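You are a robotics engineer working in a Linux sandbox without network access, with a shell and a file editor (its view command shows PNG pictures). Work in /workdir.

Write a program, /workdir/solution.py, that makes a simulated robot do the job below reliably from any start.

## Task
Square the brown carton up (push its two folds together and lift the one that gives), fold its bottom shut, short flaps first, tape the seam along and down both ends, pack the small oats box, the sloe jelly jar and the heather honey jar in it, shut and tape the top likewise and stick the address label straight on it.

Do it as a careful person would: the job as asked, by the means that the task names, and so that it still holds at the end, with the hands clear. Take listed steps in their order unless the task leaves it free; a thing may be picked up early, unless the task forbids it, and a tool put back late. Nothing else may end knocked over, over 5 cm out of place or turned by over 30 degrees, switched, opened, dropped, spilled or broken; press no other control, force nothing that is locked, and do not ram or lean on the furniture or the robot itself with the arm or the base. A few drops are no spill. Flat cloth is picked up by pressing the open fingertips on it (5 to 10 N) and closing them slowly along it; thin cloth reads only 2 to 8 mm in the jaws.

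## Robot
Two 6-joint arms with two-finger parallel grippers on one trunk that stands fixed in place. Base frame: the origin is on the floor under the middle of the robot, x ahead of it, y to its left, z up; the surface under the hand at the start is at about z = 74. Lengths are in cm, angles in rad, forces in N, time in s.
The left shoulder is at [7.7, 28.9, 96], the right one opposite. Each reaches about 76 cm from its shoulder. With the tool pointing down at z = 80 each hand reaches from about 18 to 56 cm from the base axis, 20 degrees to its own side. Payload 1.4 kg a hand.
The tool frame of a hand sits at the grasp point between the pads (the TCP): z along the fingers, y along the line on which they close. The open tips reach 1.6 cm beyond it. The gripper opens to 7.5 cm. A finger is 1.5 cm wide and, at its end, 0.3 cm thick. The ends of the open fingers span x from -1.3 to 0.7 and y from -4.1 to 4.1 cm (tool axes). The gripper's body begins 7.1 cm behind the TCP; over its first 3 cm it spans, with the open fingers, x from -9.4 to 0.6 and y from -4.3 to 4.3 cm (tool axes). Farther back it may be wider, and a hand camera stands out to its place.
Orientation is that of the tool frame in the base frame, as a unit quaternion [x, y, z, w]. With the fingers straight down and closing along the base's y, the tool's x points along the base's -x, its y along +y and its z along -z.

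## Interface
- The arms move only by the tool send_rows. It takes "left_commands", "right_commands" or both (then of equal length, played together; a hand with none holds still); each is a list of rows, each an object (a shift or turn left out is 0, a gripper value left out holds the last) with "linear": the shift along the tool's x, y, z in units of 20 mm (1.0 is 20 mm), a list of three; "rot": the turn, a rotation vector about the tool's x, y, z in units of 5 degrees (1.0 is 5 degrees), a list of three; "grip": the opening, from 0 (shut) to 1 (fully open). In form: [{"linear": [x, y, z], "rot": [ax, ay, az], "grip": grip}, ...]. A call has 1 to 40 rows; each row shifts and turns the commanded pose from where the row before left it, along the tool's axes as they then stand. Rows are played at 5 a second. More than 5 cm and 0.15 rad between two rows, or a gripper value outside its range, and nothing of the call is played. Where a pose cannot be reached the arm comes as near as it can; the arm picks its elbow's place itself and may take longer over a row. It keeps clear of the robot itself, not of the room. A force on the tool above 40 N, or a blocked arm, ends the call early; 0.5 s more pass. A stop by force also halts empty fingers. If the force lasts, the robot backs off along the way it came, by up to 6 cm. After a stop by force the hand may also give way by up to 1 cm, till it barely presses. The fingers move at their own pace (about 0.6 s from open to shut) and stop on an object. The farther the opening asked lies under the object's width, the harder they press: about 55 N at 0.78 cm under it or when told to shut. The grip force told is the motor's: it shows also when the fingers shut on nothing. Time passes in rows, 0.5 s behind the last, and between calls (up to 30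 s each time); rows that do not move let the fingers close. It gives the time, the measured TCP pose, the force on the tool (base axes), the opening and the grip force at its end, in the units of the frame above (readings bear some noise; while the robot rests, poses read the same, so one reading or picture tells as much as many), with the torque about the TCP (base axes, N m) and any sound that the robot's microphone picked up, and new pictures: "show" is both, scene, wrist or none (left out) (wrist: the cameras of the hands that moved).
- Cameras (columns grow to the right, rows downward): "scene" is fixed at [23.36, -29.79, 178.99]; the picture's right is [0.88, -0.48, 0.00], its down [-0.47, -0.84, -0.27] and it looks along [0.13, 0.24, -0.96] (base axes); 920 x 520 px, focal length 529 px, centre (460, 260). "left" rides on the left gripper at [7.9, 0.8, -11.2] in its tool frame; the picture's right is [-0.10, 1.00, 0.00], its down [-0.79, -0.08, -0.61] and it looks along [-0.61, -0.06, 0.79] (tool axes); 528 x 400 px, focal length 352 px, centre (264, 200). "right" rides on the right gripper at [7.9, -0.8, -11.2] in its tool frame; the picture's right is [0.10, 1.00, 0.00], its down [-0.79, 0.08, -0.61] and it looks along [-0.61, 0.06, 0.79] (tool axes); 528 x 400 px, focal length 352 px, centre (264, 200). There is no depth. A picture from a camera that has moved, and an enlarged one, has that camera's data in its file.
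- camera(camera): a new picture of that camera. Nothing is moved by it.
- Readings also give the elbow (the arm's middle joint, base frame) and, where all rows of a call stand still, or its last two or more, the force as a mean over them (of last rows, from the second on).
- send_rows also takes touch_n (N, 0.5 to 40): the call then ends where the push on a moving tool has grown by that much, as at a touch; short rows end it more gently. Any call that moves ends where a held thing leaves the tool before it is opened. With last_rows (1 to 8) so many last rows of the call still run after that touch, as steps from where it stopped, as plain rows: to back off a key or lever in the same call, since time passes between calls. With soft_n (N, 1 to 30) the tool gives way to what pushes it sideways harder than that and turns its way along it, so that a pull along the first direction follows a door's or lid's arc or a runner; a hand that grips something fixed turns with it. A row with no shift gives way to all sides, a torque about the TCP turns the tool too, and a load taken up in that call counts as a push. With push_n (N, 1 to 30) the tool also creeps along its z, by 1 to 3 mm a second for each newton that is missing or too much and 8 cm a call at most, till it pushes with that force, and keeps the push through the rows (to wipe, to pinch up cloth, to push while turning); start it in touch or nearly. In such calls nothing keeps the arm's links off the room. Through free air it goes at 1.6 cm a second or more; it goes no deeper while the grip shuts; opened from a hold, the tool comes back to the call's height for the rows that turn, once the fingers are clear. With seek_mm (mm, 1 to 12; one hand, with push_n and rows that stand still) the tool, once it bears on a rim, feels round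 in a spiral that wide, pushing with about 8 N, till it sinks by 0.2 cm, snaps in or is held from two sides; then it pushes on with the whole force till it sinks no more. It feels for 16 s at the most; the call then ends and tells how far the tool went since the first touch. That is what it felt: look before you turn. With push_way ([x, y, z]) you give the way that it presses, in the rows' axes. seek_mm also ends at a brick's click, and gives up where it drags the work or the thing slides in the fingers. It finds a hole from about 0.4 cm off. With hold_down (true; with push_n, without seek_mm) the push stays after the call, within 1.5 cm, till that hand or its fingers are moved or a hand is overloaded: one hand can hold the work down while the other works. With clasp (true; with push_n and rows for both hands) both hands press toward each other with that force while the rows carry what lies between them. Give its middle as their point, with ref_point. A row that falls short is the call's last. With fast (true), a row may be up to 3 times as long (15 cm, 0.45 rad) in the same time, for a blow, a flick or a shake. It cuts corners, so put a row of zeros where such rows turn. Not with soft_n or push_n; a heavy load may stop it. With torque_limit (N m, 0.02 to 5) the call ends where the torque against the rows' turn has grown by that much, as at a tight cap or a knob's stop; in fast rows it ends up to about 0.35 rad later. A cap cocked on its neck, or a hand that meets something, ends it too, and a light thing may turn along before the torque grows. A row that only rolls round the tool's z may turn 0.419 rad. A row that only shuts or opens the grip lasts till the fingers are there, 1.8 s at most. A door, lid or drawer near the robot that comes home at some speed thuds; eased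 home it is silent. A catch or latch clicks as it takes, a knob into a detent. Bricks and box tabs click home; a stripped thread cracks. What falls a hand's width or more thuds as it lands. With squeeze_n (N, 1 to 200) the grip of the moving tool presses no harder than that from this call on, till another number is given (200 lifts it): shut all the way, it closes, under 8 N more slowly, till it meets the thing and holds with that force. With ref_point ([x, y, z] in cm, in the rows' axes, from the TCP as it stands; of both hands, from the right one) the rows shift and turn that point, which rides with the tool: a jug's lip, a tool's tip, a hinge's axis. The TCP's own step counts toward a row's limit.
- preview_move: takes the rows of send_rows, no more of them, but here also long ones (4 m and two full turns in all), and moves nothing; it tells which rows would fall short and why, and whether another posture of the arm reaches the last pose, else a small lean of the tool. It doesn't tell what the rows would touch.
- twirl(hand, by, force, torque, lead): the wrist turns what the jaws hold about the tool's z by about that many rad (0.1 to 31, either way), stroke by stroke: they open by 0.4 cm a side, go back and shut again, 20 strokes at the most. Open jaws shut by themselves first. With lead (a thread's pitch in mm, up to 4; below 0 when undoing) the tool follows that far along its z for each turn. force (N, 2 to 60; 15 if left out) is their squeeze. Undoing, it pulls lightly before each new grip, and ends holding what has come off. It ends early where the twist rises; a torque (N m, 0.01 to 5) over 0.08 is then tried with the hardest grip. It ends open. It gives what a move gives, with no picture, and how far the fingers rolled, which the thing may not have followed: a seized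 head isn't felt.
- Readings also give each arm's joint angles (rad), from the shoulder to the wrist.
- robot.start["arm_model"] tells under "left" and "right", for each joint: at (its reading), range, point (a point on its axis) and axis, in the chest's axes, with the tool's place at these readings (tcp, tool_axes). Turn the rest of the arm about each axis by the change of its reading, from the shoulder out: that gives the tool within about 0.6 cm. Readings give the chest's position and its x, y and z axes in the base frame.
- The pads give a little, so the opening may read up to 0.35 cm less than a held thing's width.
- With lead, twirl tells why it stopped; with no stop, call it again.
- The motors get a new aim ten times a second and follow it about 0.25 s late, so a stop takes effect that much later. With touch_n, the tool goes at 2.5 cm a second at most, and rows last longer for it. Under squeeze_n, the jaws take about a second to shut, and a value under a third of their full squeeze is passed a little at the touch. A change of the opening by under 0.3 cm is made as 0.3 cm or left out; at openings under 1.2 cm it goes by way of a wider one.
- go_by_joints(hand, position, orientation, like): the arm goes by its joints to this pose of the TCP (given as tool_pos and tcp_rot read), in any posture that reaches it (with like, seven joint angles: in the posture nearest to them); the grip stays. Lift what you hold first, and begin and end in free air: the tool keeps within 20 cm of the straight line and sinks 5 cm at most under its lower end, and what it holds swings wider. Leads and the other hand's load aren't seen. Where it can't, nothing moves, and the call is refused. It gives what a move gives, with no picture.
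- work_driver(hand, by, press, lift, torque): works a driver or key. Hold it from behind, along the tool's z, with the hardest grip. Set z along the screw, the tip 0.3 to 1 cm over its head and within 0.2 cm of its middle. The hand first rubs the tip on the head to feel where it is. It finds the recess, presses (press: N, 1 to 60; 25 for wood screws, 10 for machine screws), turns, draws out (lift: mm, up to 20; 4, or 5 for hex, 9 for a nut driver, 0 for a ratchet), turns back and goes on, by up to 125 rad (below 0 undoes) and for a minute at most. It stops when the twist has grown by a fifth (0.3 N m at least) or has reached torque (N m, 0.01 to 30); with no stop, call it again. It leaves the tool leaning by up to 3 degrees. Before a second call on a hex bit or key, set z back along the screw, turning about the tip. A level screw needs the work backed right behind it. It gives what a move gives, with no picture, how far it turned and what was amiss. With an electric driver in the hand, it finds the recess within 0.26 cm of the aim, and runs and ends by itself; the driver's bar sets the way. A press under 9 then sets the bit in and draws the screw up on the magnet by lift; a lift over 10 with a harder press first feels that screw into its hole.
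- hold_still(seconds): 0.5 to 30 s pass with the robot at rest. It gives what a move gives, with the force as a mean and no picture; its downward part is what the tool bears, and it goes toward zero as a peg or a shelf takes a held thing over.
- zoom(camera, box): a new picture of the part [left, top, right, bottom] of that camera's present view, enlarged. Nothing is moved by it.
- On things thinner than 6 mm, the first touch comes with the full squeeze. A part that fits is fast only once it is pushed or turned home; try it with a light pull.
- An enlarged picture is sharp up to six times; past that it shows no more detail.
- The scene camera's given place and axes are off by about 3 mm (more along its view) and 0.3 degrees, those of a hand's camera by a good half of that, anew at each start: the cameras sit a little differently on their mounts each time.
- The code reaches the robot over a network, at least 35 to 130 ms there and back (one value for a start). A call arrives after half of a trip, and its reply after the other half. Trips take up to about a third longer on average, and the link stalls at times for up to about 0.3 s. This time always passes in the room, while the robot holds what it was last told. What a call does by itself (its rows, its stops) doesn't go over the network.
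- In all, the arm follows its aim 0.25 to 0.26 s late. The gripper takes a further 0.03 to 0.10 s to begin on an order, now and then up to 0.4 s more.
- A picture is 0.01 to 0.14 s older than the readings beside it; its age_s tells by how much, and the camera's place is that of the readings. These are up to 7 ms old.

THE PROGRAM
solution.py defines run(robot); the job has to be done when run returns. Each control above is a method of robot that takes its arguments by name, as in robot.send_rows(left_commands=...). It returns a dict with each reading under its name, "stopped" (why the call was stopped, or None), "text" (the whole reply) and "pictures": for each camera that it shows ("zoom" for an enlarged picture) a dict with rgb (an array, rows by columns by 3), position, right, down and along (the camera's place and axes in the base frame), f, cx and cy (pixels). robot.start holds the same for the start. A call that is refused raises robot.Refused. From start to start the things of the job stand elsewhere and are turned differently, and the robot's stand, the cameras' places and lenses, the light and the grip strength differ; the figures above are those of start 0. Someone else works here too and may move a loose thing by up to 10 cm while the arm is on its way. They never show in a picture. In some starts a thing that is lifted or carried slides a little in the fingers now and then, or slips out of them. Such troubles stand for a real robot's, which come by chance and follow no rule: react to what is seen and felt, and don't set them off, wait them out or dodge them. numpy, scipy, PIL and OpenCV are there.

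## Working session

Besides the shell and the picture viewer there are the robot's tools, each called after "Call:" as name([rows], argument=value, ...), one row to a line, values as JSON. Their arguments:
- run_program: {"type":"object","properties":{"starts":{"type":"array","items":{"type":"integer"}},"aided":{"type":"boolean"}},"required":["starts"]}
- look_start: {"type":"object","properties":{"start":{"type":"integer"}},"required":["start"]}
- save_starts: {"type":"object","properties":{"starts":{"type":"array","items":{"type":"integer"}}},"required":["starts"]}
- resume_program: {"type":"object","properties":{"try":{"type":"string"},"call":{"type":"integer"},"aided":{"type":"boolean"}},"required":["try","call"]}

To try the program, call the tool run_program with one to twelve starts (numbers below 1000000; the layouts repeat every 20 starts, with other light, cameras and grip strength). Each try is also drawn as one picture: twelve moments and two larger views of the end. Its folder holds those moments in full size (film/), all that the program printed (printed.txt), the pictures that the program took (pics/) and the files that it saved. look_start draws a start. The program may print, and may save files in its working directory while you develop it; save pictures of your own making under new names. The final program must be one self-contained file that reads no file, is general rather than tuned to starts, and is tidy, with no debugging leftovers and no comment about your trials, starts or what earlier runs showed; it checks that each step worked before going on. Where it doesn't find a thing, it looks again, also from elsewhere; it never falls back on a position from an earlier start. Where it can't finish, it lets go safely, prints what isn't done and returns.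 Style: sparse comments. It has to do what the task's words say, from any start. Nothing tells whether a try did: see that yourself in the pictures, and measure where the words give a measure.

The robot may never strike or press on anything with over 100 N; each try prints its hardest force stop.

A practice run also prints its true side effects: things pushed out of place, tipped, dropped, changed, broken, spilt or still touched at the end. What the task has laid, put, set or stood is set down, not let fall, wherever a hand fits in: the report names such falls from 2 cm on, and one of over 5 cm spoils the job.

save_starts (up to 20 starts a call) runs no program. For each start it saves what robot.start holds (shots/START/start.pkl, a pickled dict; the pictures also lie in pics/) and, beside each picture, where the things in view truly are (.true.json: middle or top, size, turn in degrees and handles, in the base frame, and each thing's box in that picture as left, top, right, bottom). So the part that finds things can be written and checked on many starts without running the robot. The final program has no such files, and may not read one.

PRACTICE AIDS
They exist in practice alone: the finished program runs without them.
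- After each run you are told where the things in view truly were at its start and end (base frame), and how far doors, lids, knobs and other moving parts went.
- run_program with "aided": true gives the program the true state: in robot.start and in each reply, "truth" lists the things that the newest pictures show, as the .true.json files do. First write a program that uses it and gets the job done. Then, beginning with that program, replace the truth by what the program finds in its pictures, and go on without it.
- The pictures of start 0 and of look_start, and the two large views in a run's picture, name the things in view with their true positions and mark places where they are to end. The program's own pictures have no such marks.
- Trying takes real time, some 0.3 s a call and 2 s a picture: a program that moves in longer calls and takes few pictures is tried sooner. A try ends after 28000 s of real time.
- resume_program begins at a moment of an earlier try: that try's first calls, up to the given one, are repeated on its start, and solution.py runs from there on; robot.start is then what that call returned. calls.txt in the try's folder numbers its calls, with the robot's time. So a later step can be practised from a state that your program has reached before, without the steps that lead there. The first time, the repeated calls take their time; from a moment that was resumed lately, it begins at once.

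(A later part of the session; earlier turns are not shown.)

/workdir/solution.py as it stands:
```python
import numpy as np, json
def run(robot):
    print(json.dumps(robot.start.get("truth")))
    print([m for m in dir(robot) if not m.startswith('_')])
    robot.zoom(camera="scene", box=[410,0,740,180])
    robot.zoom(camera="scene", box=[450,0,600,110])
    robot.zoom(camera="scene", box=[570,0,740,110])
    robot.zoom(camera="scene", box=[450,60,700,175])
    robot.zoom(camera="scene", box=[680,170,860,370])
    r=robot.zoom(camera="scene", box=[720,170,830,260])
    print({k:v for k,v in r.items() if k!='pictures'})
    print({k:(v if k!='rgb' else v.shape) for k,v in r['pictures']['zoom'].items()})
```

View /workdir/pics/z.png

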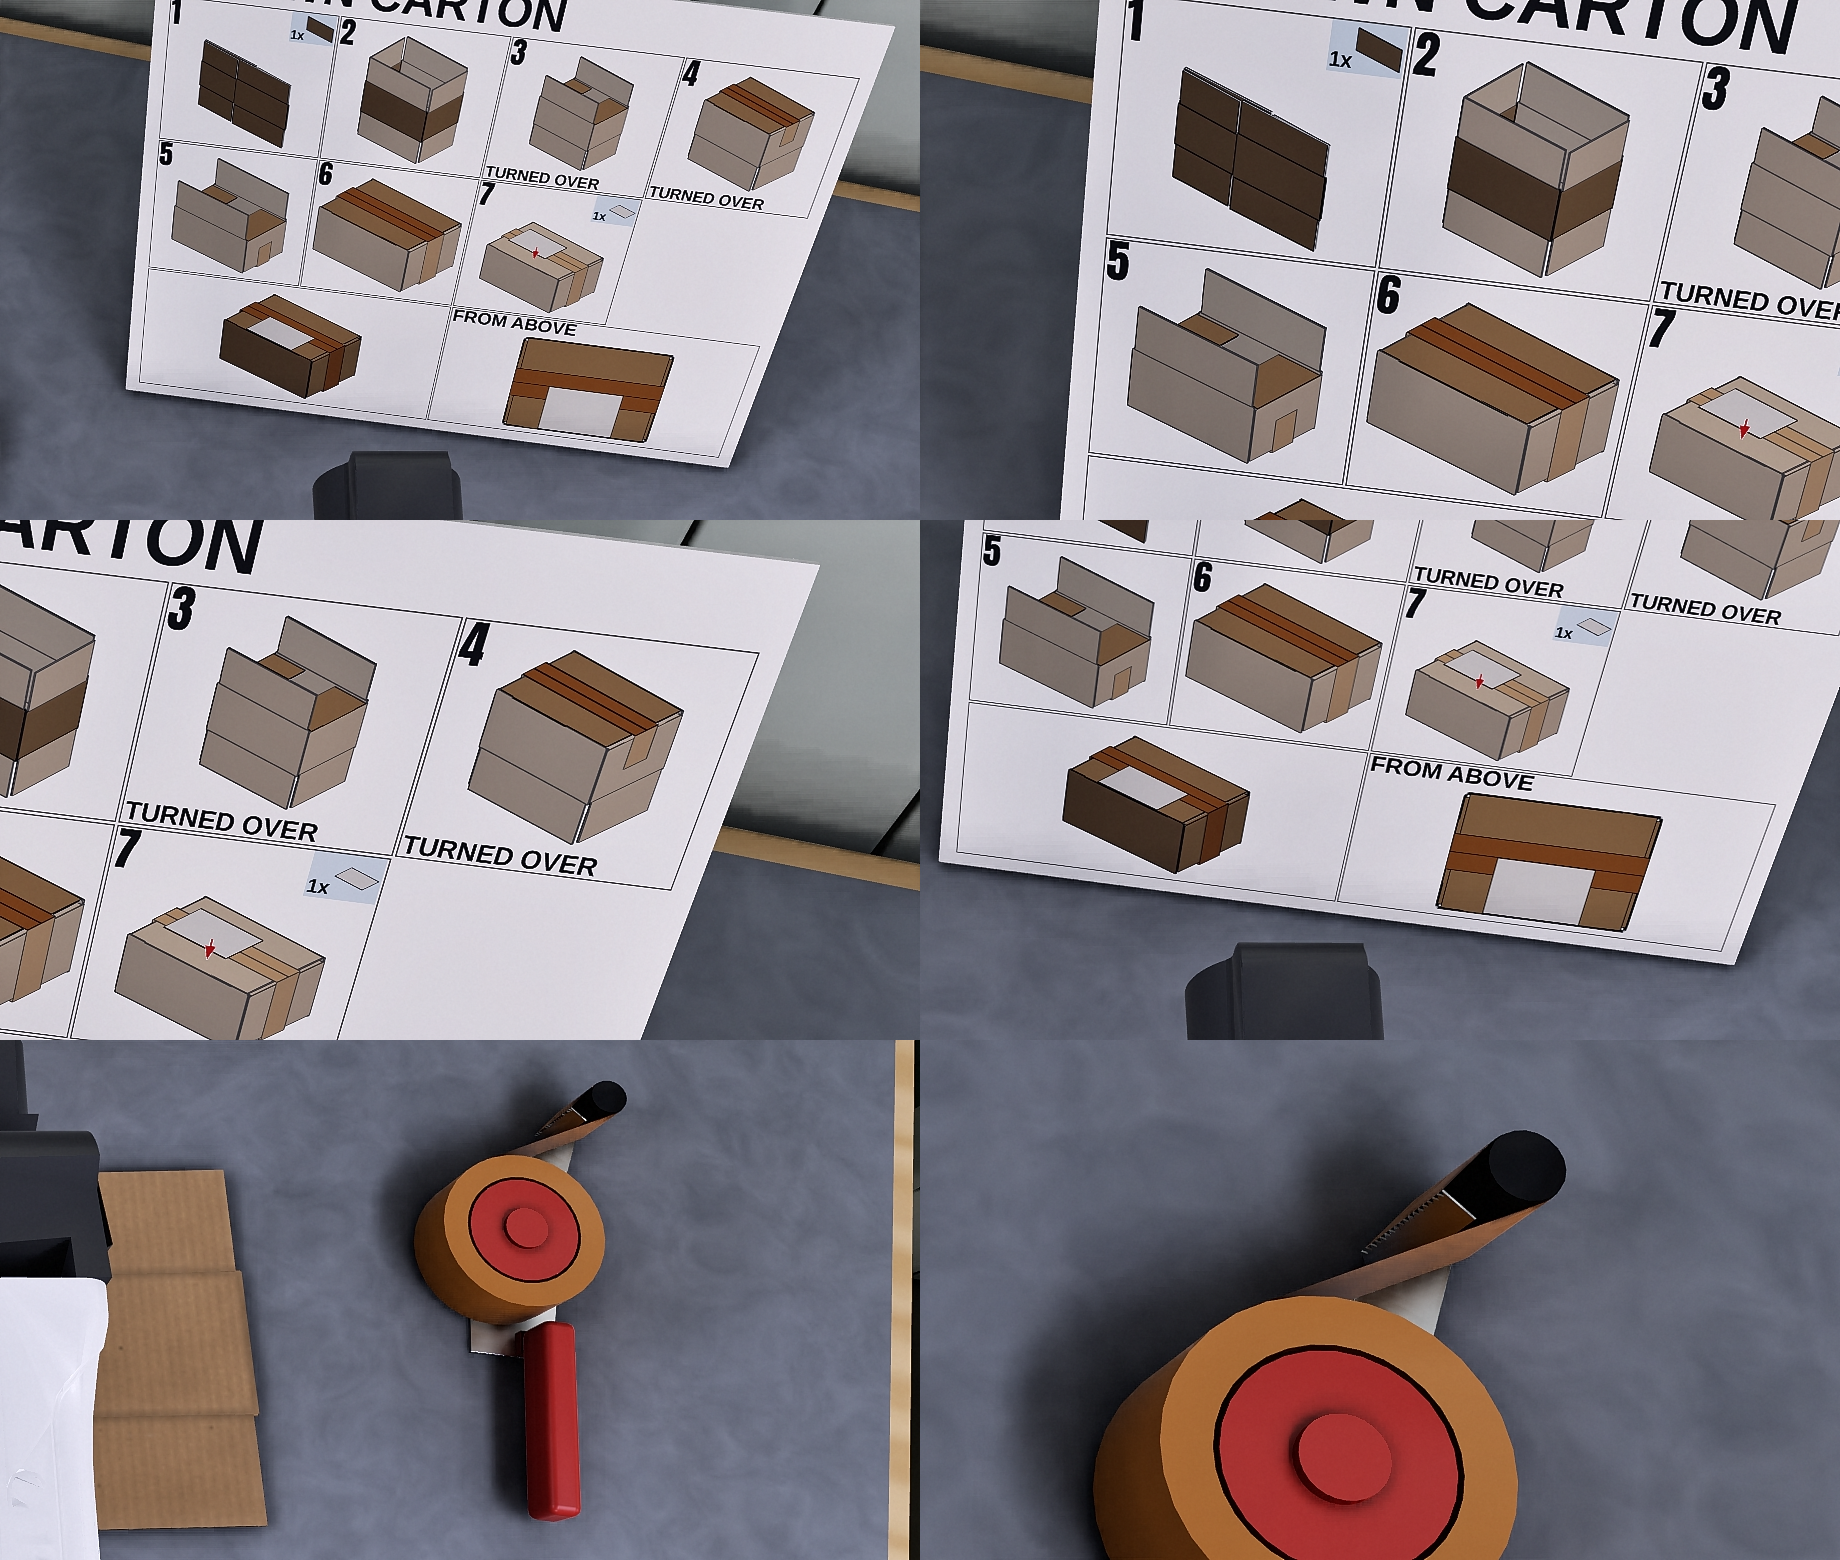

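View /workdir/runs/002_start8/film.png

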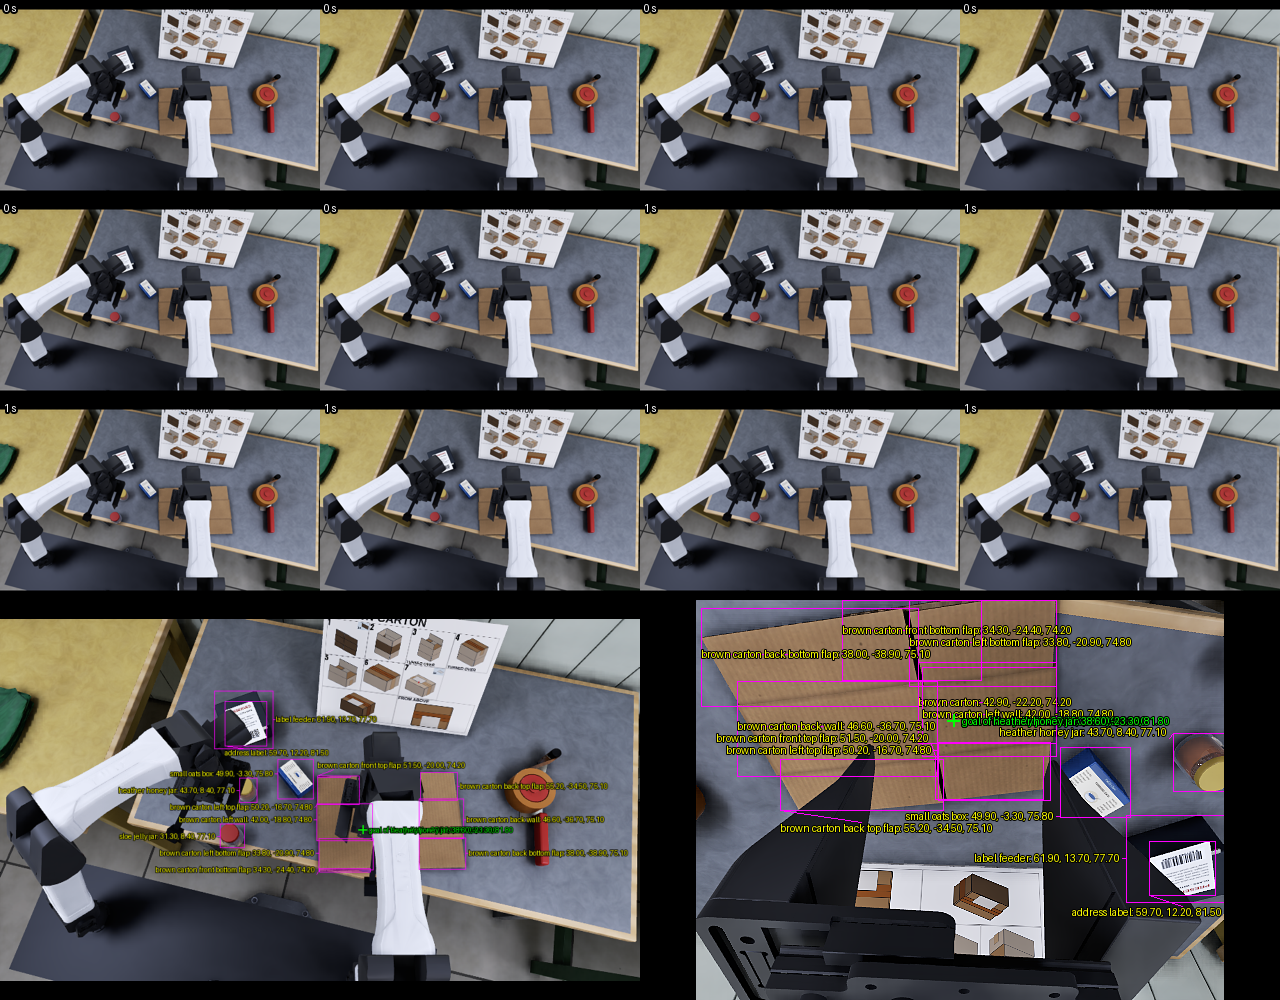

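```bash
cd /workdir; python3 -m pip list 2>/dev/null; python3 -c "
from PIL import Image
print(Image.open('runs/002_start8/film/00_0s.png').size)
import pickle,numpy as np
for s in range(20):
    d=pickle.load(open(f'shots/{s}/start.pkl','rb'))
    print(s,d['left_tool_pos'],d['right_tool_pos'],d['left_tcp_rot'],d['right_tcp_rot'],d['chest position'],d['chest axes'][0],d['pictures']['scene']['f'],d['pictures']['left']['f'])
"; df -h /workdir
```

```text
(640, 400)
0 [31.4, 11.01, 96.74] [31.73, -10.79, 96.63] [0.003, 1.0, -0.004, 0.0] [-0.002, 1.0, -0.003, 0.004] [0.0, -0.0, 96.0] [1.0, -0.0004, 0.0] 528.9 351.8
1 [27.21, 4.19, 96.67] [33.15, -21.38, 99.31] [0.002, 1.0, -0.003, 0.008] [0.001, 1.0, 0.004, 0.001] [-0.0, -0.0, 96.01] [1.0, -0.0004, 0.0] 714.3 351.8
2 [30.85, 12.61, 96.59] [30.29, -13.75, 98.99] [0.003, 1.0, -0.005, 0.001] [-0.002, 1.0, 0.004, -0.002] [-0.01, -0.0, 96.0] [1.0, -0.0004, 0.0] 474.7 351.8
3 [30.14, 13.96, 96.73] [25.3, -10.04, 102.37] [0.003, 1.0, -0.005, -0.001] [0.002, 1.0, 0.005, -0.001] [0.02, -0.01, 96.0] [1.0, -0.0004, 0.0] 714.3 351.8
4 [26.93, 4.79, 100.67] [32.52, -22.14, 98.77] [0.003, 1.0, 0.001, 0.003] [-0.001, 1.0, 0.004, -0.001] [0.0, -0.01, 96.0] [1.0, -0.0004, 0.0] 511.5 351.8
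5 [30.53, 37.84, 96.24] [27.97, -27.77, 96.63] [-0.001, 1.0, 0.006, -0.01] [-0.002, 1.0, 0.005, 0.003] [-0.0, 0.01, 96.02] [1.0, 0.0, 0.0] 591.9 351.8
6 [36.14, 23.85, 96.47] [27.01, -2.96, 96.6] [0.001, 1.0, 0.002, 0.004] [-0.003, 1.0, 0.006, -0.002] [0.02, -0.02, 96.0] [1.0, -0.0004, 0.0] 511.9 351.8
7 [34.33, 19.31, 96.63] [29.66, -14.55, 96.62] [0.0, 1.0, -0.004, -0.002] [-0.003, 1.0, -0.002, -0.01] [0.0, -0.0, 96.01] [1.0, -0.0004, 0.0] 423.0 351.8
8 [32.34, 8.28, 96.66] [31.64, -23.52, 102.55] [0.003, 1.0, -0.007, 0.003] [-0.001, 1.0, 0.003, -0.001] [0.01, 0.02, 95.98] [1.0, -0.0004, 0.0] 594.9 351.8
9 [32.31, 8.43, 96.67] [29.57, -26.1, 96.56] [0.003, 1.0, -0.007, 0.002] [0.0, 1.0, 0.004, 0.003] [0.02, -0.0, 95.99] [1.0, -0.0004, 0.0] 427.5 351.8
10 [27.42, 1.84, 96.71] [31.38, -23.88, 98.63] [0.004, 1.0, -0.004, 0.007] [0.0, 1.0, 0.004, 0.001] [0.02, 0.01, 96.01] [1.0, -0.0004, 0.0] 527.9 351.8
11 [34.45, 19.1, 96.5] [26.74, -6.07, 100.04] [0.001, 1.0, 0.005, -0.004] [-0.002, 1.0, 0.003, 0.005] [-0.01, -0.0, 95.99] [1.0, -0.0004, 0.0] 490.1 351.8
12 [26.93, 45.66, 96.34] [35.11, -18.01, 96.54] [-0.003, 1.0, 0.006, -0.002] [-0.001, 1.0, 0.004, 0.001] [-0.01, -0.0, 96.01] [1.0, -0.0004, 0.0] 523.4 351.8
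13 [28.21, 43.44, 96.42] [32.84, -21.74, 99.7] [-0.002, 1.0, 0.003, -0.005] [-0.001, 1.0, 0.004, -0.001] [-0.01, 0.01, 96.01] [1.0, -0.0004, 0.0] 714.3 351.8
14 [30.33, 14.4, 98.68] [29.92, -14.74, 102.65] [0.002, 1.0, 0.001, 0.004] [-0.002, 1.0, 0.004, -0.001] [0.0, -0.0, 96.0] [1.0, -0.0004, 0.0] 537.1 351.8
15 [29.61, 40.89, 96.76] [30.34, -24.69, 96.62] [-0.004, 1.0, 0.006, -0.001] [-0.002, 1.0, 0.003, -0.009] [-0.01, -0.01, 95.99] [1.0, -0.0004, 0.0] 619.5 351.8
16 [28.32, 43.95, 96.39] [30.19, -14.3, 96.53] [-0.002, 1.0, 0.004, -0.001] [0.001, 1.0, 0.003, 0.0] [0.0, 0.01, 96.01] [1.0, -0.0004, 0.0] 528.3 351.8
17 [29.85, 40.53, 96.15] [32.7, -31.44, 96.55] [-0.001, 1.0, 0.007, -0.004] [-0.005, 1.0, -0.001, 0.004] [0.02, -0.0, 96.0] [1.0, -0.0004, 0.0] 714.3 351.8
18 [30.39, 13.51, 96.58] [30.72, -12.89, 96.55] [0.003, 1.0, -0.005, 0.0] [0.002, 1.0, 0.004, 0.0] [0.01, -0.0, 96.01] [1.0, -0.0004, 0.0] 714.3 351.8
19 [29.24, 41.63, 96.29] [31.8, -23.35, 96.64] [-0.002, 1.0, 0.004, -0.003] [-0.001, 1.0, 0.004, 0.003] [-0.01, 0.0, 96.01] [1.0, -0.0004, 0.0] 709.0 351.8
Filesystem      Size  Used Avail Use% Mounted on
/dev/vda        252G  1.5G   80G   2% /
```

```bash
mkdir -p /workdir/dev && cd /workdir/dev && cat > kin.py <<'EOF'
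import math
import numpy as np
import cv2
from scipy.spatial.transform import Rotation

TABLE = 74.0
X, Y, Z = np.eye(3)
rad, deg = math.radians, math.degrees


def vec(*a):
    return np.array(a, float)


def unit(v):
    v = np.asarray(v, float)
    return v / np.linalg.norm(v)


def wrap(a, period=2 * math.pi):
    return (a + period / 2) % period - period / 2


def turn(axis, angle):
    return Rotation.from_rotvec(unit(axis) * angle).as_matrix()


def rotvec(R):
    return Rotation.from_matrix(R).as_rotvec()


def pose(p=(0, 0, 0), R=np.eye(3)):
    T = np.eye(4)
    T[:3, :3], T[:3, 3] = R, p
    return T


def inv(T):
    return pose(-T[:3, :3].T @ T[:3, 3], T[:3, :3].T)


def apply(T, p):
    return np.asarray(p, float) @ T[:3, :3].T + T[:3, 3]


def axes(z, x=None, y=None):
    """Tool orientation with the fingers along z and its x (or y) as near as can be to the given one."""
    z = unit(z)
    x = unit(np.cross(y, z)) if x is None else unit(np.asarray(x, float) - z * np.dot(x, z))
    return np.column_stack([x, np.cross(z, x), z])


def blend(A, B, s):
    R = A[:3, :3] @ Rotation.from_rotvec(s * rotvec(A[:3, :3].T @ B[:3, :3])).as_matrix()
    return pose(A[:3, 3] + s * (B[:3, 3] - A[:3, 3]), R)


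def gap(A, B):
    return np.linalg.norm(A[:3, 3] - B[:3, 3]), np.linalg.norm(rotvec(A[:3, :3].T @ B[:3, :3]))


# ---------------------------------------------------------------- arm kinematics

UPPER, FORE, BEND, LINK, HAND, OFFSET = 26.4, 25.22, 0.2402, 7.39, 16.68, 4.4
LOW = vec(-2.58, -1.535, 0.035, -1.535, 0.035, -2.059)
HIGH = vec(3.02, 2.059, 3.054, 1.535, 3.106, 2.059)
SIDE = {"left": 1.0, "right": -1.0}


def chain(hand, q):
    """Tool pose and the shoulder, elbow, wrist and hand-joint places for joint angles q."""
    s = SIDE[hand]
    out = vec(math.cos(q[0]), -s * math.sin(q[0]), 0)
    side = np.cross(Z, out)
    lean = lambda a: math.sin(a) * out + math.cos(a) * Z
    shoulder = vec(6, 30 * s, 96) + 2 * out
    elbow = shoulder + UPPER * lean(q[1])
    wrist = elbow + FORE * lean(q[1] + q[2] - BEND)
    d = lean(q[1] + q[2] + q[3])
    joint = wrist + LINK * d
    x0 = np.cross(side, d)
    z = math.sin(q[4]) * d - s * math.cos(q[4]) * side
    x = math.cos(q[5]) * x0 - s * math.sin(q[5]) * np.cross(z, x0)
    return pose(joint + HAND * z + OFFSET * x, np.column_stack([x, np.cross(z, x), z])), (shoulder, elbow, wrist, joint)


def solve(hand, T):
    """Joint angles for a tool pose and the least room to any limit (below 0: out of reach)."""
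    s = SIDE[hand]
    x, z = T[:3, 0], T[:3, 2]
    joint = T[:3, 3] - OFFSET * x - HAND * z - vec(6, 30 * s, 96)
    a = math.atan2(joint[1], joint[0])
    out = vec(math.cos(a), math.sin(a), 0)
    side = vec(-out[1], out[0], 0)
    pitch = wrap(math.atan2(z @ out, z[2]) - 2.4) + 2.4
    d = math.sin(pitch) * out + math.cos(pitch) * Z
    r, h = joint @ out - 2 - LINK * math.sin(pitch), joint[2] - LINK * math.cos(pitch)
    reach = math.hypot(r, h)
    inner = math.acos(max(-1, min(1, (reach ** 2 - UPPER ** 2 - FORE ** 2) / (2 * UPPER * FORE))))
    q1 = wrap(math.atan2(r, h) - 1) + 1 - math.atan2(FORE * math.sin(inner), UPPER + FORE * math.cos(inner))
    x0 = np.cross(side, d)
    q = vec(-s * a, q1, inner + BEND, pitch - q1 - inner - BEND, math.atan2(z @ d, -s * (z @ side)),
            math.atan2(-s * (x @ np.cross(z, x0)), x @ x0))
    room = min((q - LOW).min(), (HIGH - q).min(), (UPPER + FORE - 0.5 - reach) / 10)
    return q, room
EOF
python3 -c "
from kin import *
import pickle
for s in range(0,20,3):
    d=pickle.load(open(f'../shots/{s}/start.pkl','rb'))
    for h in SIDE:
        q=np.delete(d[h+'_joint angles'],2)
        T=pose(d[h+'_tool_pos'],Rotation.from_quat(d[h+'_tcp_rot']).as_matrix())
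        T2,pts=chain(h,q)
        print(s,h,np.round(T2[:3,3]-T[:3,3],2),np.round(rotvec(T[:3,:3].T@T2[:3,:3]),4),np.round(solve(h,T)[0]-q,3))
# against arm_model for a general posture
d=pickle.load(open('../shots/0/start.pkl','rb'))
for h in SIDE:
    m=d['arm_model'][h]
    q=np.array([0.3,0.7,0,2.0,-0.5,1.0,1.2])
    T=pose(np.array(m['tcp'])+[0,0,96],np.array(m['tool_axes']).T)
    for i in range(6,-1,-1):
        if i==2: continue
        R=turn(m['axis'][i],q[i]-m['at'][i]); p=np.array(m['point'][i])+[0,0,96]
        T=pose(p-R@p,R)@T
    T2,_=chain(h,np.delete(q,2))
    print(gap(T,T2),solve(h,T))
"
```

```text
0 left [-0.02  0.    0.  ] [ 0.0024 -0.0001 -0.001 ] [ 0.001  0.002 -0.003  0.002  0.002 -0.   ]
0 right [ 0.05  0.   -0.03] [ 0.0001 -0.0014  0.001 ] [ 0.    -0.001 -0.     0.002 -0.001 -0.001]
3 left [ 0.01 -0.   -0.03] [-0.0006 -0.0009 -0.001 ] [-0.     0.    -0.001  0.001 -0.001 -0.001]
3 right [-0.01 -0.01 -0.07] [ 0.0003  0.0001 -0.001 ] [-0.     0.001 -0.003  0.003 -0.     0.001]
6 left [-0.04  0.01 -0.05] [ 0.0017  0.0029 -0.    ] [ 0.001 -0.001 -0.001 -0.     0.002  0.001]
6 right [ 0.   -0.   -0.05] [ 0.0005 -0.     -0.    ] [-0.    -0.    -0.002  0.002 -0.    -0.   ]
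9 left [-0.05  0.02 -0.02] [-0.0007  0.0003 -0.003 ] [-0.     0.002 -0.003  0.001 -0.    -0.003]
9 right [-0.    0.01 -0.06] [-0.0016  0.0006 -0.001 ] [ 0.    -0.    -0.002  0.002  0.002  0.001]
12 left [-0.03 -0.   -0.08] [0.0007 0.001  0.001 ] [ 0.    -0.    -0.003  0.002  0.     0.001]
12 right [ 0.03  0.03 -0.01] [-0.0022 -0.0004  0.001 ] [ 0.001 -0.     0.     0.001  0.002 -0.   ]
15 left [-0.05 -0.02 -0.03] [0.     0.0008 0.001 ] [-0.     0.001 -0.003  0.001 -0.     0.001]
15 right [ 0.02 -0.   -0.04] [ 0.0002 -0.0003  0.0011] [ 0.    -0.    -0.001  0.002 -0.    -0.001]
18 left [-0.05 -0.03 -0.01] [0.0022 0.0004 0.001 ] [-0.001  0.001 -0.002  0.002  0.002  0.   ]
18 right [ 0.03 -0.   -0.06] [-0.0002 -0.0005 -0.    ] [ 0.    -0.001 -0.002  0.003 -0.     0.   ]
(np.float64(0.04010496812817304), np.float64(0.0002881572436273636)) (array([ 0.29934457,  0.6988463 ,  2.00078417, -0.49958147,  0.99924879,
        1.19955224]), np.float64(0.859447757145027))
(np.float64(0.03422128840534491), np.float64(0.00011782723411578895)) (array([ 0.29952914,  0.69895143,  2.00070645, -0.49956196,  0.99971962,
        1.1996007 ]), np.float64(0.8593992993269735))
```

```bash
cd /workdir/dev && cat > build.sh <<'EOF'
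#!/bin/bash
# usage: build.sh part1.py part2.py ... -> ../solution.py
cd /workdir/dev
cat "$@" > ../solution.py
python3 -m py_compile ../solution.py && echo built
EOF
chmod +x build.sh
cat > mont.py <<'EOF'
import sys, glob, os
from PIL import Image, ImageDraw
# mont.py out cols width files...
out, cols, w = sys.argv[1], int(sys.argv[2]), int(sys.argv[3])
fs = sys.argv[4:]
ims = [Image.open(f).convert('RGB') for f in fs]
h = max(int(i.height * w / i.width) for i in ims if i.width/i.height>1.5) if any(i.width/i.height>1.5 for i in ims) else max(int(i.height * w / i.width) for i in ims)
M = Image.new('RGB', (cols * w, h * ((len(ims) + cols - 1) // cols)))
for k, (i, f) in enumerate(zip(ims, fs)):
    s = min(w / i.width, h / i.height)
    i = i.resize((int(i.width * s), int(i.height * s)), Image.LANCZOS)
    d = ImageDraw.Draw(i); d.rectangle([0,0,7*len(os.path.basename(f)),12],fill=(0,0,0)); d.text((2, 0), os.path.basename(f)[:-4], fill=(255, 255, 0))
    M.paste(i, ((k % cols) * w, (k // cols) * h))
M.save(f'/workdir/pics/{out}.jpg', quality=88)
print(M.size)
EOF
cat > e1.py <<'EOF'

import time
def rd(r,h):
    return pose(r[h+'_tool_pos'],Rotation.from_quat(r[h+'_tcp_rot']).as_matrix())
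def rows_to(A,B,n,grip=None):
    out=[];P=A
    for i in range(1,n+1):
        Q=blend(A,B,i/n); D=inv(P)@Q
        row={"linear":(D[:3,3]/2).tolist(),"rot":(rotvec(D[:3,:3])/rad(5)).tolist()}
        if grip is not None: row["grip"]=grip
        out.append(row);P=Q
    return out
def show(tag,r,h,C):
    T=rd(r,h)
    print(tag,'t',r['time'],'err',np.round(T[:3,3]-C[:3,3],2),'rot',np.round(np.degrees(rotvec(T[:3,:3]@C[:3,:3].T)),1),'pos',r[h+'_tool_pos'],'F',r[h+'_contact_force'],'stop',r['stopped'])
def run(robot):
    h='right'
    C=rd(robot.start,h)
    t0=time.time()
    Z0=[{"linear":[0,0,0]}]*2
    for i in range(2):
        r=robot.send_rows(right_commands=Z0); show('zero',r,h,C)
    print(r['text'])
    D=axes(-Z,x=-X)
    for p in [(45,-45,90),(40,-50,90),(40,-50,84),(40,-50,90),(50,-40,85),(33,-48,80)]:
        B=pose(p,D); r=robot.send_rows(right_commands=rows_to(C,B,10,0)); C=B; show('move',r,h,C)
        r=robot.send_rows(right_commands=Z0); show('zero',r,h,C)
    r=robot.zoom(camera='scene',box=[560,200,860,400])
    for z in [78,77,76,75,74,73,72]:
        B=pose((33,-48,z),D); r=robot.send_rows(right_commands=rows_to(C,B,2)); C=B; show('down',r,h,C)
        r=robot.send_rows(right_commands=Z0); show('zero',r,h,C)
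    B=pose((33,-48,82),D); r=robot.send_rows(right_commands=rows_to(C,B,5)); C=B; show('up',r,h,C)
    B=pose((33,-48,72),D); r=robot.send_rows(right_commands=rows_to(C,B,10),touch_n=4); C=B; show('touch',r,h,C); print(r['text'])
    C=rd(r,h)
    r=robot.send_rows(right_commands=Z0); show('zero',r,h,C)
    B=pose((33,-48,86),D); r=robot.send_rows(right_commands=rows_to(C,B,5)); C=B; show('up',r,h,C)
    print('real',time.time()-t0)
    B=pose((45,-10,95),axes(X+0.3*Y,x=Z)); r=robot.send_rows(right_commands=rows_to(C,B,25,0.6)); C=B; show('horiz',r,h,C)
    CL=rd(robot.start,'left')
    B=pose((38,25,95),D); r=robot.send_rows(left_commands=rows_to(CL,B,10))
    robot.zoom(camera='scene',box=[330,80,690,330])
    B=pose((50,-5,92),axes(X+0.3*Y,y=Z)); r=robot.send_rows(right_commands=rows_to(C,B,25,0.0)); C=B; show('horiz',r,h,C)
    robot.zoom(camera='scene',box=[330,80,690,330])
    print('real',time.time()-t0)
    robot.camera(camera='right')
    print('real',time.time()-t0)
EOF
./build.sh kin.py e1.py
```

```text
built
```

Call:
run_program(starts=[8])

```text
start 8: the program ran to its end; ended at 60 s after 39 calls; force stops 0; side effects: none; picture: runs/003_start8/film.png
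truly, at the start (base frame, cm): brown carton middle [42.9, -22.2, 74.2], turned -76.0 degrees; small oats box middle [49.9, -3.3, 75.8], turned 52.0 degrees; brown carton inside top [38.6, -23.3, 81.8], turned -76.0 degrees; sloe jelly jar middle [31.3, 8.4, 77.1], turned -130.0 degrees; heather honey jar middle [43.7, 8.4, 77.1], turned -165.0 degrees; address label middle [59.7, 12.2, 81.5], turned -55.0 degrees; brown carton left bottom flap middle [33.8, -20.9, 74.8], turned to 0.0 degrees (shut 90.0, open 0.0); brown carton front bottom flap middle [34.3, -24.4, 74.2], turned to 0.0 degrees (shut 90.0, open 0.0); brown carton left wall middle [42.0, -18.8, 74.8], turned to 2.0 degrees (shut 90.0, open 0.0); brown carton back bottom flap middle [38.0, -38.9, 75.1], turned to 0.0 degrees (shut 90.0, open 0.0); brown carton back wall middle [46.6, -36.7, 75.1], turned to 178.0 degrees (shut 90.0, open 0.0); brown carton left top flap middle [50.2, -16.7, 74.8], turned to 0.0 degrees (shut 90.0, open 0.0); brown carton front top flap middle [51.5, -20.0, 74.2], turned to 0.0 degrees (shut 90.0, open 0.0); label feeder middle [61.9, 13.7, 77.7], turned -55.0 degrees; brown carton back top flap middle [55.2, -34.5, 75.1], turned to 0.0 degrees (shut 90.0, open 0.0)
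truly, at the end (base frame, cm): brown carton middle [42.9, -22.2, 74.2], turned -76.0 degrees; small oats box middle [49.9, -3.3, 75.8], turned 52.0 degrees; brown carton inside top [38.6, -23.3, 81.8], turned -76.0 degrees; sloe jelly jar middle [31.3, 8.4, 77.1], turned -130.0 degrees; heather honey jar middle [43.7, 8.4, 77.1], turned -165.0 degrees; address label middle [59.7, 12.2, 81.5], turned -55.0 degrees; brown carton left wall middle [42.0, -18.8, 74.8], turned to 2.0 degrees (shut 90.0, open 0.0); brown carton left top flap middle [50.2, -16.7, 74.8], turned to 0.0 degrees (shut 90.0, open 0.0); brown carton front top flap middle [51.5, -20.0, 74.2], turned to 0.0 degrees (shut 90.0, open 0.0); brown carton left bottom flap middle [33.8, -20.9, 74.8], turned to 0.0 degrees (shut 90.0, open 0.0); brown carton front bottom flap middle [34.3, -24.4, 74.2], turned to 0.0 degrees (shut 90.0, open 0.0); brown carton back wall middle [46.6, -36.7, 75.1], turned to 178.0 degrees (shut 90.0, open 0.0); brown carton back top flap middle [55.2, -34.5, 75.1], turned to 0.0 degrees (shut 90.0, open 0.0); brown carton back bottom flap middle [38.0, -38.9, 75.1], turned to 0.0 degrees (shut 90.0, open 0.0); label feeder middle [61.9, 13.7, 77.7], turned -55.0 degrees; carton leaflet middle [81.2, -24.5, 87.3], turned -85.0 degrees
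truly, parts that move: brown carton left bottom flap turns from 90 (shut) to 0 (open) degrees: 0 at the start, 0 to 0 on the way, 0 at the end; brown carton front bottom flap turns from 90 (shut) to 0 (open) degrees: 0 at the start, 0 to 0 on the way, 0 at the end; brown carton left wall turns from 90 (shut) to 0 (open) degrees: 2 at the start, 2 to 2 on the way, 2 at the end; brown carton back bottom flap turns from 90 (shut) to 0 (open) degrees: 0 at the start, 0 to 0 on the way, 0 at the end; brown carton back wall turns from 90 (shut) to 0 (open) degrees: 178 at the start, 178 to 178 on the way, 178 at the end; brown carton left top flap turns from 90 (shut) to 0 (open) degrees: 0 at the start, 0 to 0 on the way, 0 at the end; brown carton front top flap turns from 90 (shut) to 0 (open) degrees: 0 at the start, 0 to 0 on the way, 0 at the end; brown carton back top flap turns from 90 (shut) to 0 (open) degrees: 0 at the start, 0 to 0 on the way, 0 at the end
rr [ 0.27 -0.14  1.65] rot [-0.7 -0.3  0. ] pos [33.27, -48.14, 75.65] F [-0.8, 1.0, 9.3] stop None
zero t 34.2 err [ 0.27 -0.14  1.65] rot [-0.7 -0.3  0. ] pos [33.27, -48.14, 75.65] F [-0.5, 0.6, 9.9] stop None
down t 35.2 err [ 0.3  -0.16  2.58] rot [-0.6 -0.1  0. ] pos [33.3, -48.16, 75.58] F [-1.4, 3.0, 15.1] stop None
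zero t 36.2 err [ 0.3  -0.16  2.58] rot [-0.6 -0.1  0. ] pos [33.3, -48.16, 75.58] F [-2.2, 2.7, 15.6] stop None
down t 37.2 err [ 0.28 -0.21  3.54] rot [-0.6  0.1 -0.1] pos [33.28, -48.21, 75.54] F [-2.7, 2.5, 22.3] stop None
zero t 38.3 err [ 0.28 -0.21  3.54] rot [-0.6  0.1 -0.1] pos [33.28, -48.21, 75.54] F [-2.5, 2.5, 23.9] stop None
up t 39.9 err [-0.37  0.33 -0.79] rot [0.  1.1 0. ] pos [32.63, -47.67, 81.21] F [-0.4, 1.5, -2.5] stop None
touch t 43.7 err [ 0.32 -0.23  3.68] rot [-0.9 -0.2  0. ] pos [33.32, -48.23, 75.68] F [0.3, 0.0, 0.0] stop stopped in row 8 (right hand): the force on the tool changed by as much as was asked; the commanded pose now lies on the row's line, as far along as the tool got
time: 43.7
left_tool_pos: [32.35, 8.28, 96.66]
left_tcp_rot: [0.002, 1.0, -0.008, 0.003]
left_contact_force: [0.0, -0.6, 0.5]
left_ft_torque: [-0.02, -0.01, 0.0]
left_width: 7.5
left_grip_force: 0.1
left_joint angles: [0.611, 0.393, 0.0, 1.405, 1.33, 1.562, 0.607]
left_elbow: [15.91, 23.1, 120.38]
right_tool_pos: [33.32, -48.23, 75.68]
right_tcp_rot: [0.0, 1.0, -0.008, 0.002]
right_contact_force: [0.3, 0.0, 0.0]
right_ft_torque: [-0.01, -0.03, 0.01]
right_width: 0.0
right_grip_force: 34.6
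right_joint angles: [-0.517, 0.649, 0.0, 1.916, 0.564, 1.583, -0.517]
right_elbow: [21.6, -38.91, 116.98]
right joints allow a turn about the tool's z of: [2.618, -1.571]
chest position: [0.01, 0.02, 95.98]
chest axes: [[1.0, 0.0, 0.0], [0.0, 1.0, 0.0], [0.0, 0.0, 1.0]]
stopped in row 8 (right hand): the force on the tool changed by as much as was asked; the commanded pose now lies on the row's line, as far along as the tool got
zero t 44.7 err [0.01 0.   0.  ] rot [0. 0. 0.] pos [33.33, -48.23, 75.68] F [0.6, 0.8, -0.5] stop None
up t 46.4 err [-0.13  0.23 -0.66] rot [ 0.1  0.8 -0.1] pos [32.87, -47.77, 85.34] F [-0.5, 0.4, -1.6] stop None
real 31.09599494934082
horiz t 50.6 err [ -3.58 -11.91  -2.25] rot [-37.6  -6.   36.6] pos [41.42, -21.91, 92.75] F [0.0, -1.7, 2.1] stop None
horiz t 59.4 err [ -6.71 -12.63  -5.76] rot [-36.4  -4.9  37.1] pos [43.29, -17.63, 86.24] F [-1.1, -1.0, 2.8] stop None
real 40.013864517211914
real 40.54232716560364
```

```bash
cd /workdir; head -50 runs/003_start8/printed.txt | grep -v '^left_\|^right_\|^chest' | cut -c1-200; ls runs/003_start8/pics; cd runs/003_start8/pics; python3 ../../../dev/mont.py z 2 800 *zoom.png 039_right.png
```

```text
zero t 1.0 err [0.01 0.   0.  ] rot [0. 0. 0.] pos [31.65, -23.52, 102.55] F [0.7, -0.5, -0.5] stop None
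zero t 2.0 err [0.01 0.   0.  ] rot [0. 0. 0.] pos [31.65, -23.52, 102.55] F [0.1, 0.3, 0.2] stop None
time: 2.0
right joints allow a turn about the tool's z of: [1.92, -2.443]
move t 4.6 err [-0.06  0.22  0.2 ] rot [-0.3  0.1 -0.3] pos [44.94, -44.78, 90.2] F [-5.8, 2.1, -1.3] stop None
zero t 5.6 err [-0.03  0.2   0.2 ] rot [-0.3  0.  -0.3] pos [44.97, -44.8, 90.2] F [-3.5, 1.9, -0.2] stop None
move t 8.3 err [ 0.    0.19 -0.39] rot [ 0.2  1.3 -0.3] pos [40.0, -49.81, 89.61] F [2.7, -1.0, 0.2] stop None
zero t 9.3 err [ 0.    0.19 -0.4 ] rot [ 0.2  1.3 -0.3] pos [40.0, -49.81, 89.6] F [2.9, -1.5, -0.3] stop None
move t 11.9 err [ 0.28 -0.13  0.68] rot [-0.6 -0.3 -0.2] pos [40.28, -50.13, 84.68] F [0.4, 0.3, 1.1] stop None
zero t 12.9 err [ 0.27 -0.12  0.68] rot [-0.6 -0.3 -0.2] pos [40.27, -50.12, 84.68] F [-0.2, 0.1, 0.7] stop None
move t 15.6 err [-0.21  0.21 -0.86] rot [ 0.3  1.5 -0.2] pos [39.79, -49.79, 89.14] F [1.6, -0.4, -1.0] stop None
zero t 16.6 err [-0.2   0.21 -0.87] rot [ 0.2  1.4 -0.2] pos [39.8, -49.79, 89.13] F [-0.5, 0.2, -2.1] stop None
move t 19.2 err [-0.08 -0.27  0.35] rot [-0.3 -0.5  0.3] pos [49.92, -40.27, 85.35] F [-4.7, 0.3, -0.4] stop None
zero t 20.2 err [-0.06 -0.27  0.35] rot [-0.3 -0.5  0.3] pos [49.94, -40.27, 85.35] F [-4.0, 0.9, -0.7] stop None
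move t 22.8 err [ 0.    0.17 -0.27] rot [ 0.   0.9 -0.1] pos [33.0, -47.83, 79.73] F [2.8, -0.2, -0.1] stop None
zero t 23.9 err [-0.11  0.2  -0.27] rot [ 0.   1.  -0.1] pos [32.89, -47.8, 79.73] F [0.8, 0.2, -0.5] stop None
down t 25.0 err [ 0.35 -0.13  0.5 ] rot [-0.8 -0.5 -0.1] pos [33.35, -48.13, 78.5] F [0.2, 0.1, 0.8] stop None
zero t 26.0 err [ 0.34 -0.12  0.5 ] rot [-0.8 -0.5 -0.1] pos [33.34, -48.12, 78.5] F [0.1, 0.4, 0.4] stop None
down t 27.0 err [ 0.2  -0.08  0.42] rot [-0.7 -0.3 -0.1] pos [33.2, -48.08, 77.42] F [0.9, -0.1, 0.4] stop None
zero t 28.1 err [ 0.18 -0.07  0.38] rot [-0.7 -0.2 -0.1] pos [33.18, -48.07, 77.38] F [-0.6, 0.2, 0.6] stop None
down t 29.1 err [ 0.3  -0.15  0.38] rot [-0.7 -0.3 -0.1] pos [33.3, -48.15, 76.38] F [-0.6, -0.1, 0.7] stop None
zero t 30.1 err [ 0.29 -0.15  0.38] rot [-0.7 -0.3 -0.1] pos [33.29, -48.15, 76.38] F [1.1, 0.5, 2.0] stop None
down t 31.1 err [ 0.27 -0.14  0.68] rot [-0.7 -0.3  0. ] pos [33.27, -48.14, 75.68] F [0.9, -0.2, 3.8] stop None
zero t 32.1 err [ 0.27 -0.14  0.69] rot [-0.7 -0.3  0. ] pos [33.27, -48.14, 75.69] F [0.7, -1.2, 4.3] stop None
down t 33.2 err [ 0.27 -0.14  1.65] rot [-0.7 -0.3  0. ] pos [33.27, -48.14, 75.65] F [-0.8, 1.0, 9.3] stop None
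zero t 34.2 err [ 0.27 -0.14  1.65] rot [-0.7 -0.3  0. ] pos [33.27, -48.14, 75.65] F [-0.5, 0.6, 9.9] stop None
down t 35.2 err [ 0.3  -0.16  2.58] rot [-0.6 -0.1  0. ] pos [33.3, -48.16, 75.58] F [-1.4, 3.0, 15.1] stop None
zero t 36.2 err [ 0.3  -0.16  2.58] rot [-0.6 -0.1  0. ] pos [33.3, -48.16, 75.58] F [-2.2, 2.7, 15.6] stop None
down t 37.2 err [ 0.28 -0.21  3.54] rot [-0.6  0.1 -0.1] pos [33.28, -48.21, 75.54] F [-2.7, 2.5, 22.3] stop None
zero t 38.3 err [ 0.28 -0.21  3.54] rot [-0.6  0.1 -0.1] pos [33.28, -48.21, 75.54] F [-2.5, 2.5, 23.9] stop None
000_left.json
000_left.png
000_right.json
000_right.png
000_scene.json
000_scene.png
018_zoom.json
018_zoom.png
044_zoom.json
044_zoom.png
047_zoom.json
047_zoom.png
048_right.json
048_right.pngTraceback (most recent call last):
  File "/workdir/runs/003_start8/pics/../../../dev/mont.py", line 6, in <module>
    ims = [Image.open(f).convert('RGB') for f in fs]
           ~~~~~~~~~~^^^
    fp = builtins.open(filename, "rb")
FileNotFoundError: [Errno 2] No such file or directory: '039_right.png'
```

View /workdir/pics/z.jpg

```text
The path /workdir/pics/z.jpg does not exist. Please provide a valid path.
```

```bash
cd /workdir/runs/003_start8/pics; python3 ../../../dev/mont.py z 2 800 *zoom.png 048_right.png; cat ../calls.txt | tail -8
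```

```text
(1600, 904)
32 44.7 s send_rows
33 46.4 s send_rows
34 50.6 s send_rows
35 53.4 s send_rows
36 53.5 s zoom
37 59.4 s send_rows
38 59.5 s zoom
39 59.6 s camera
```

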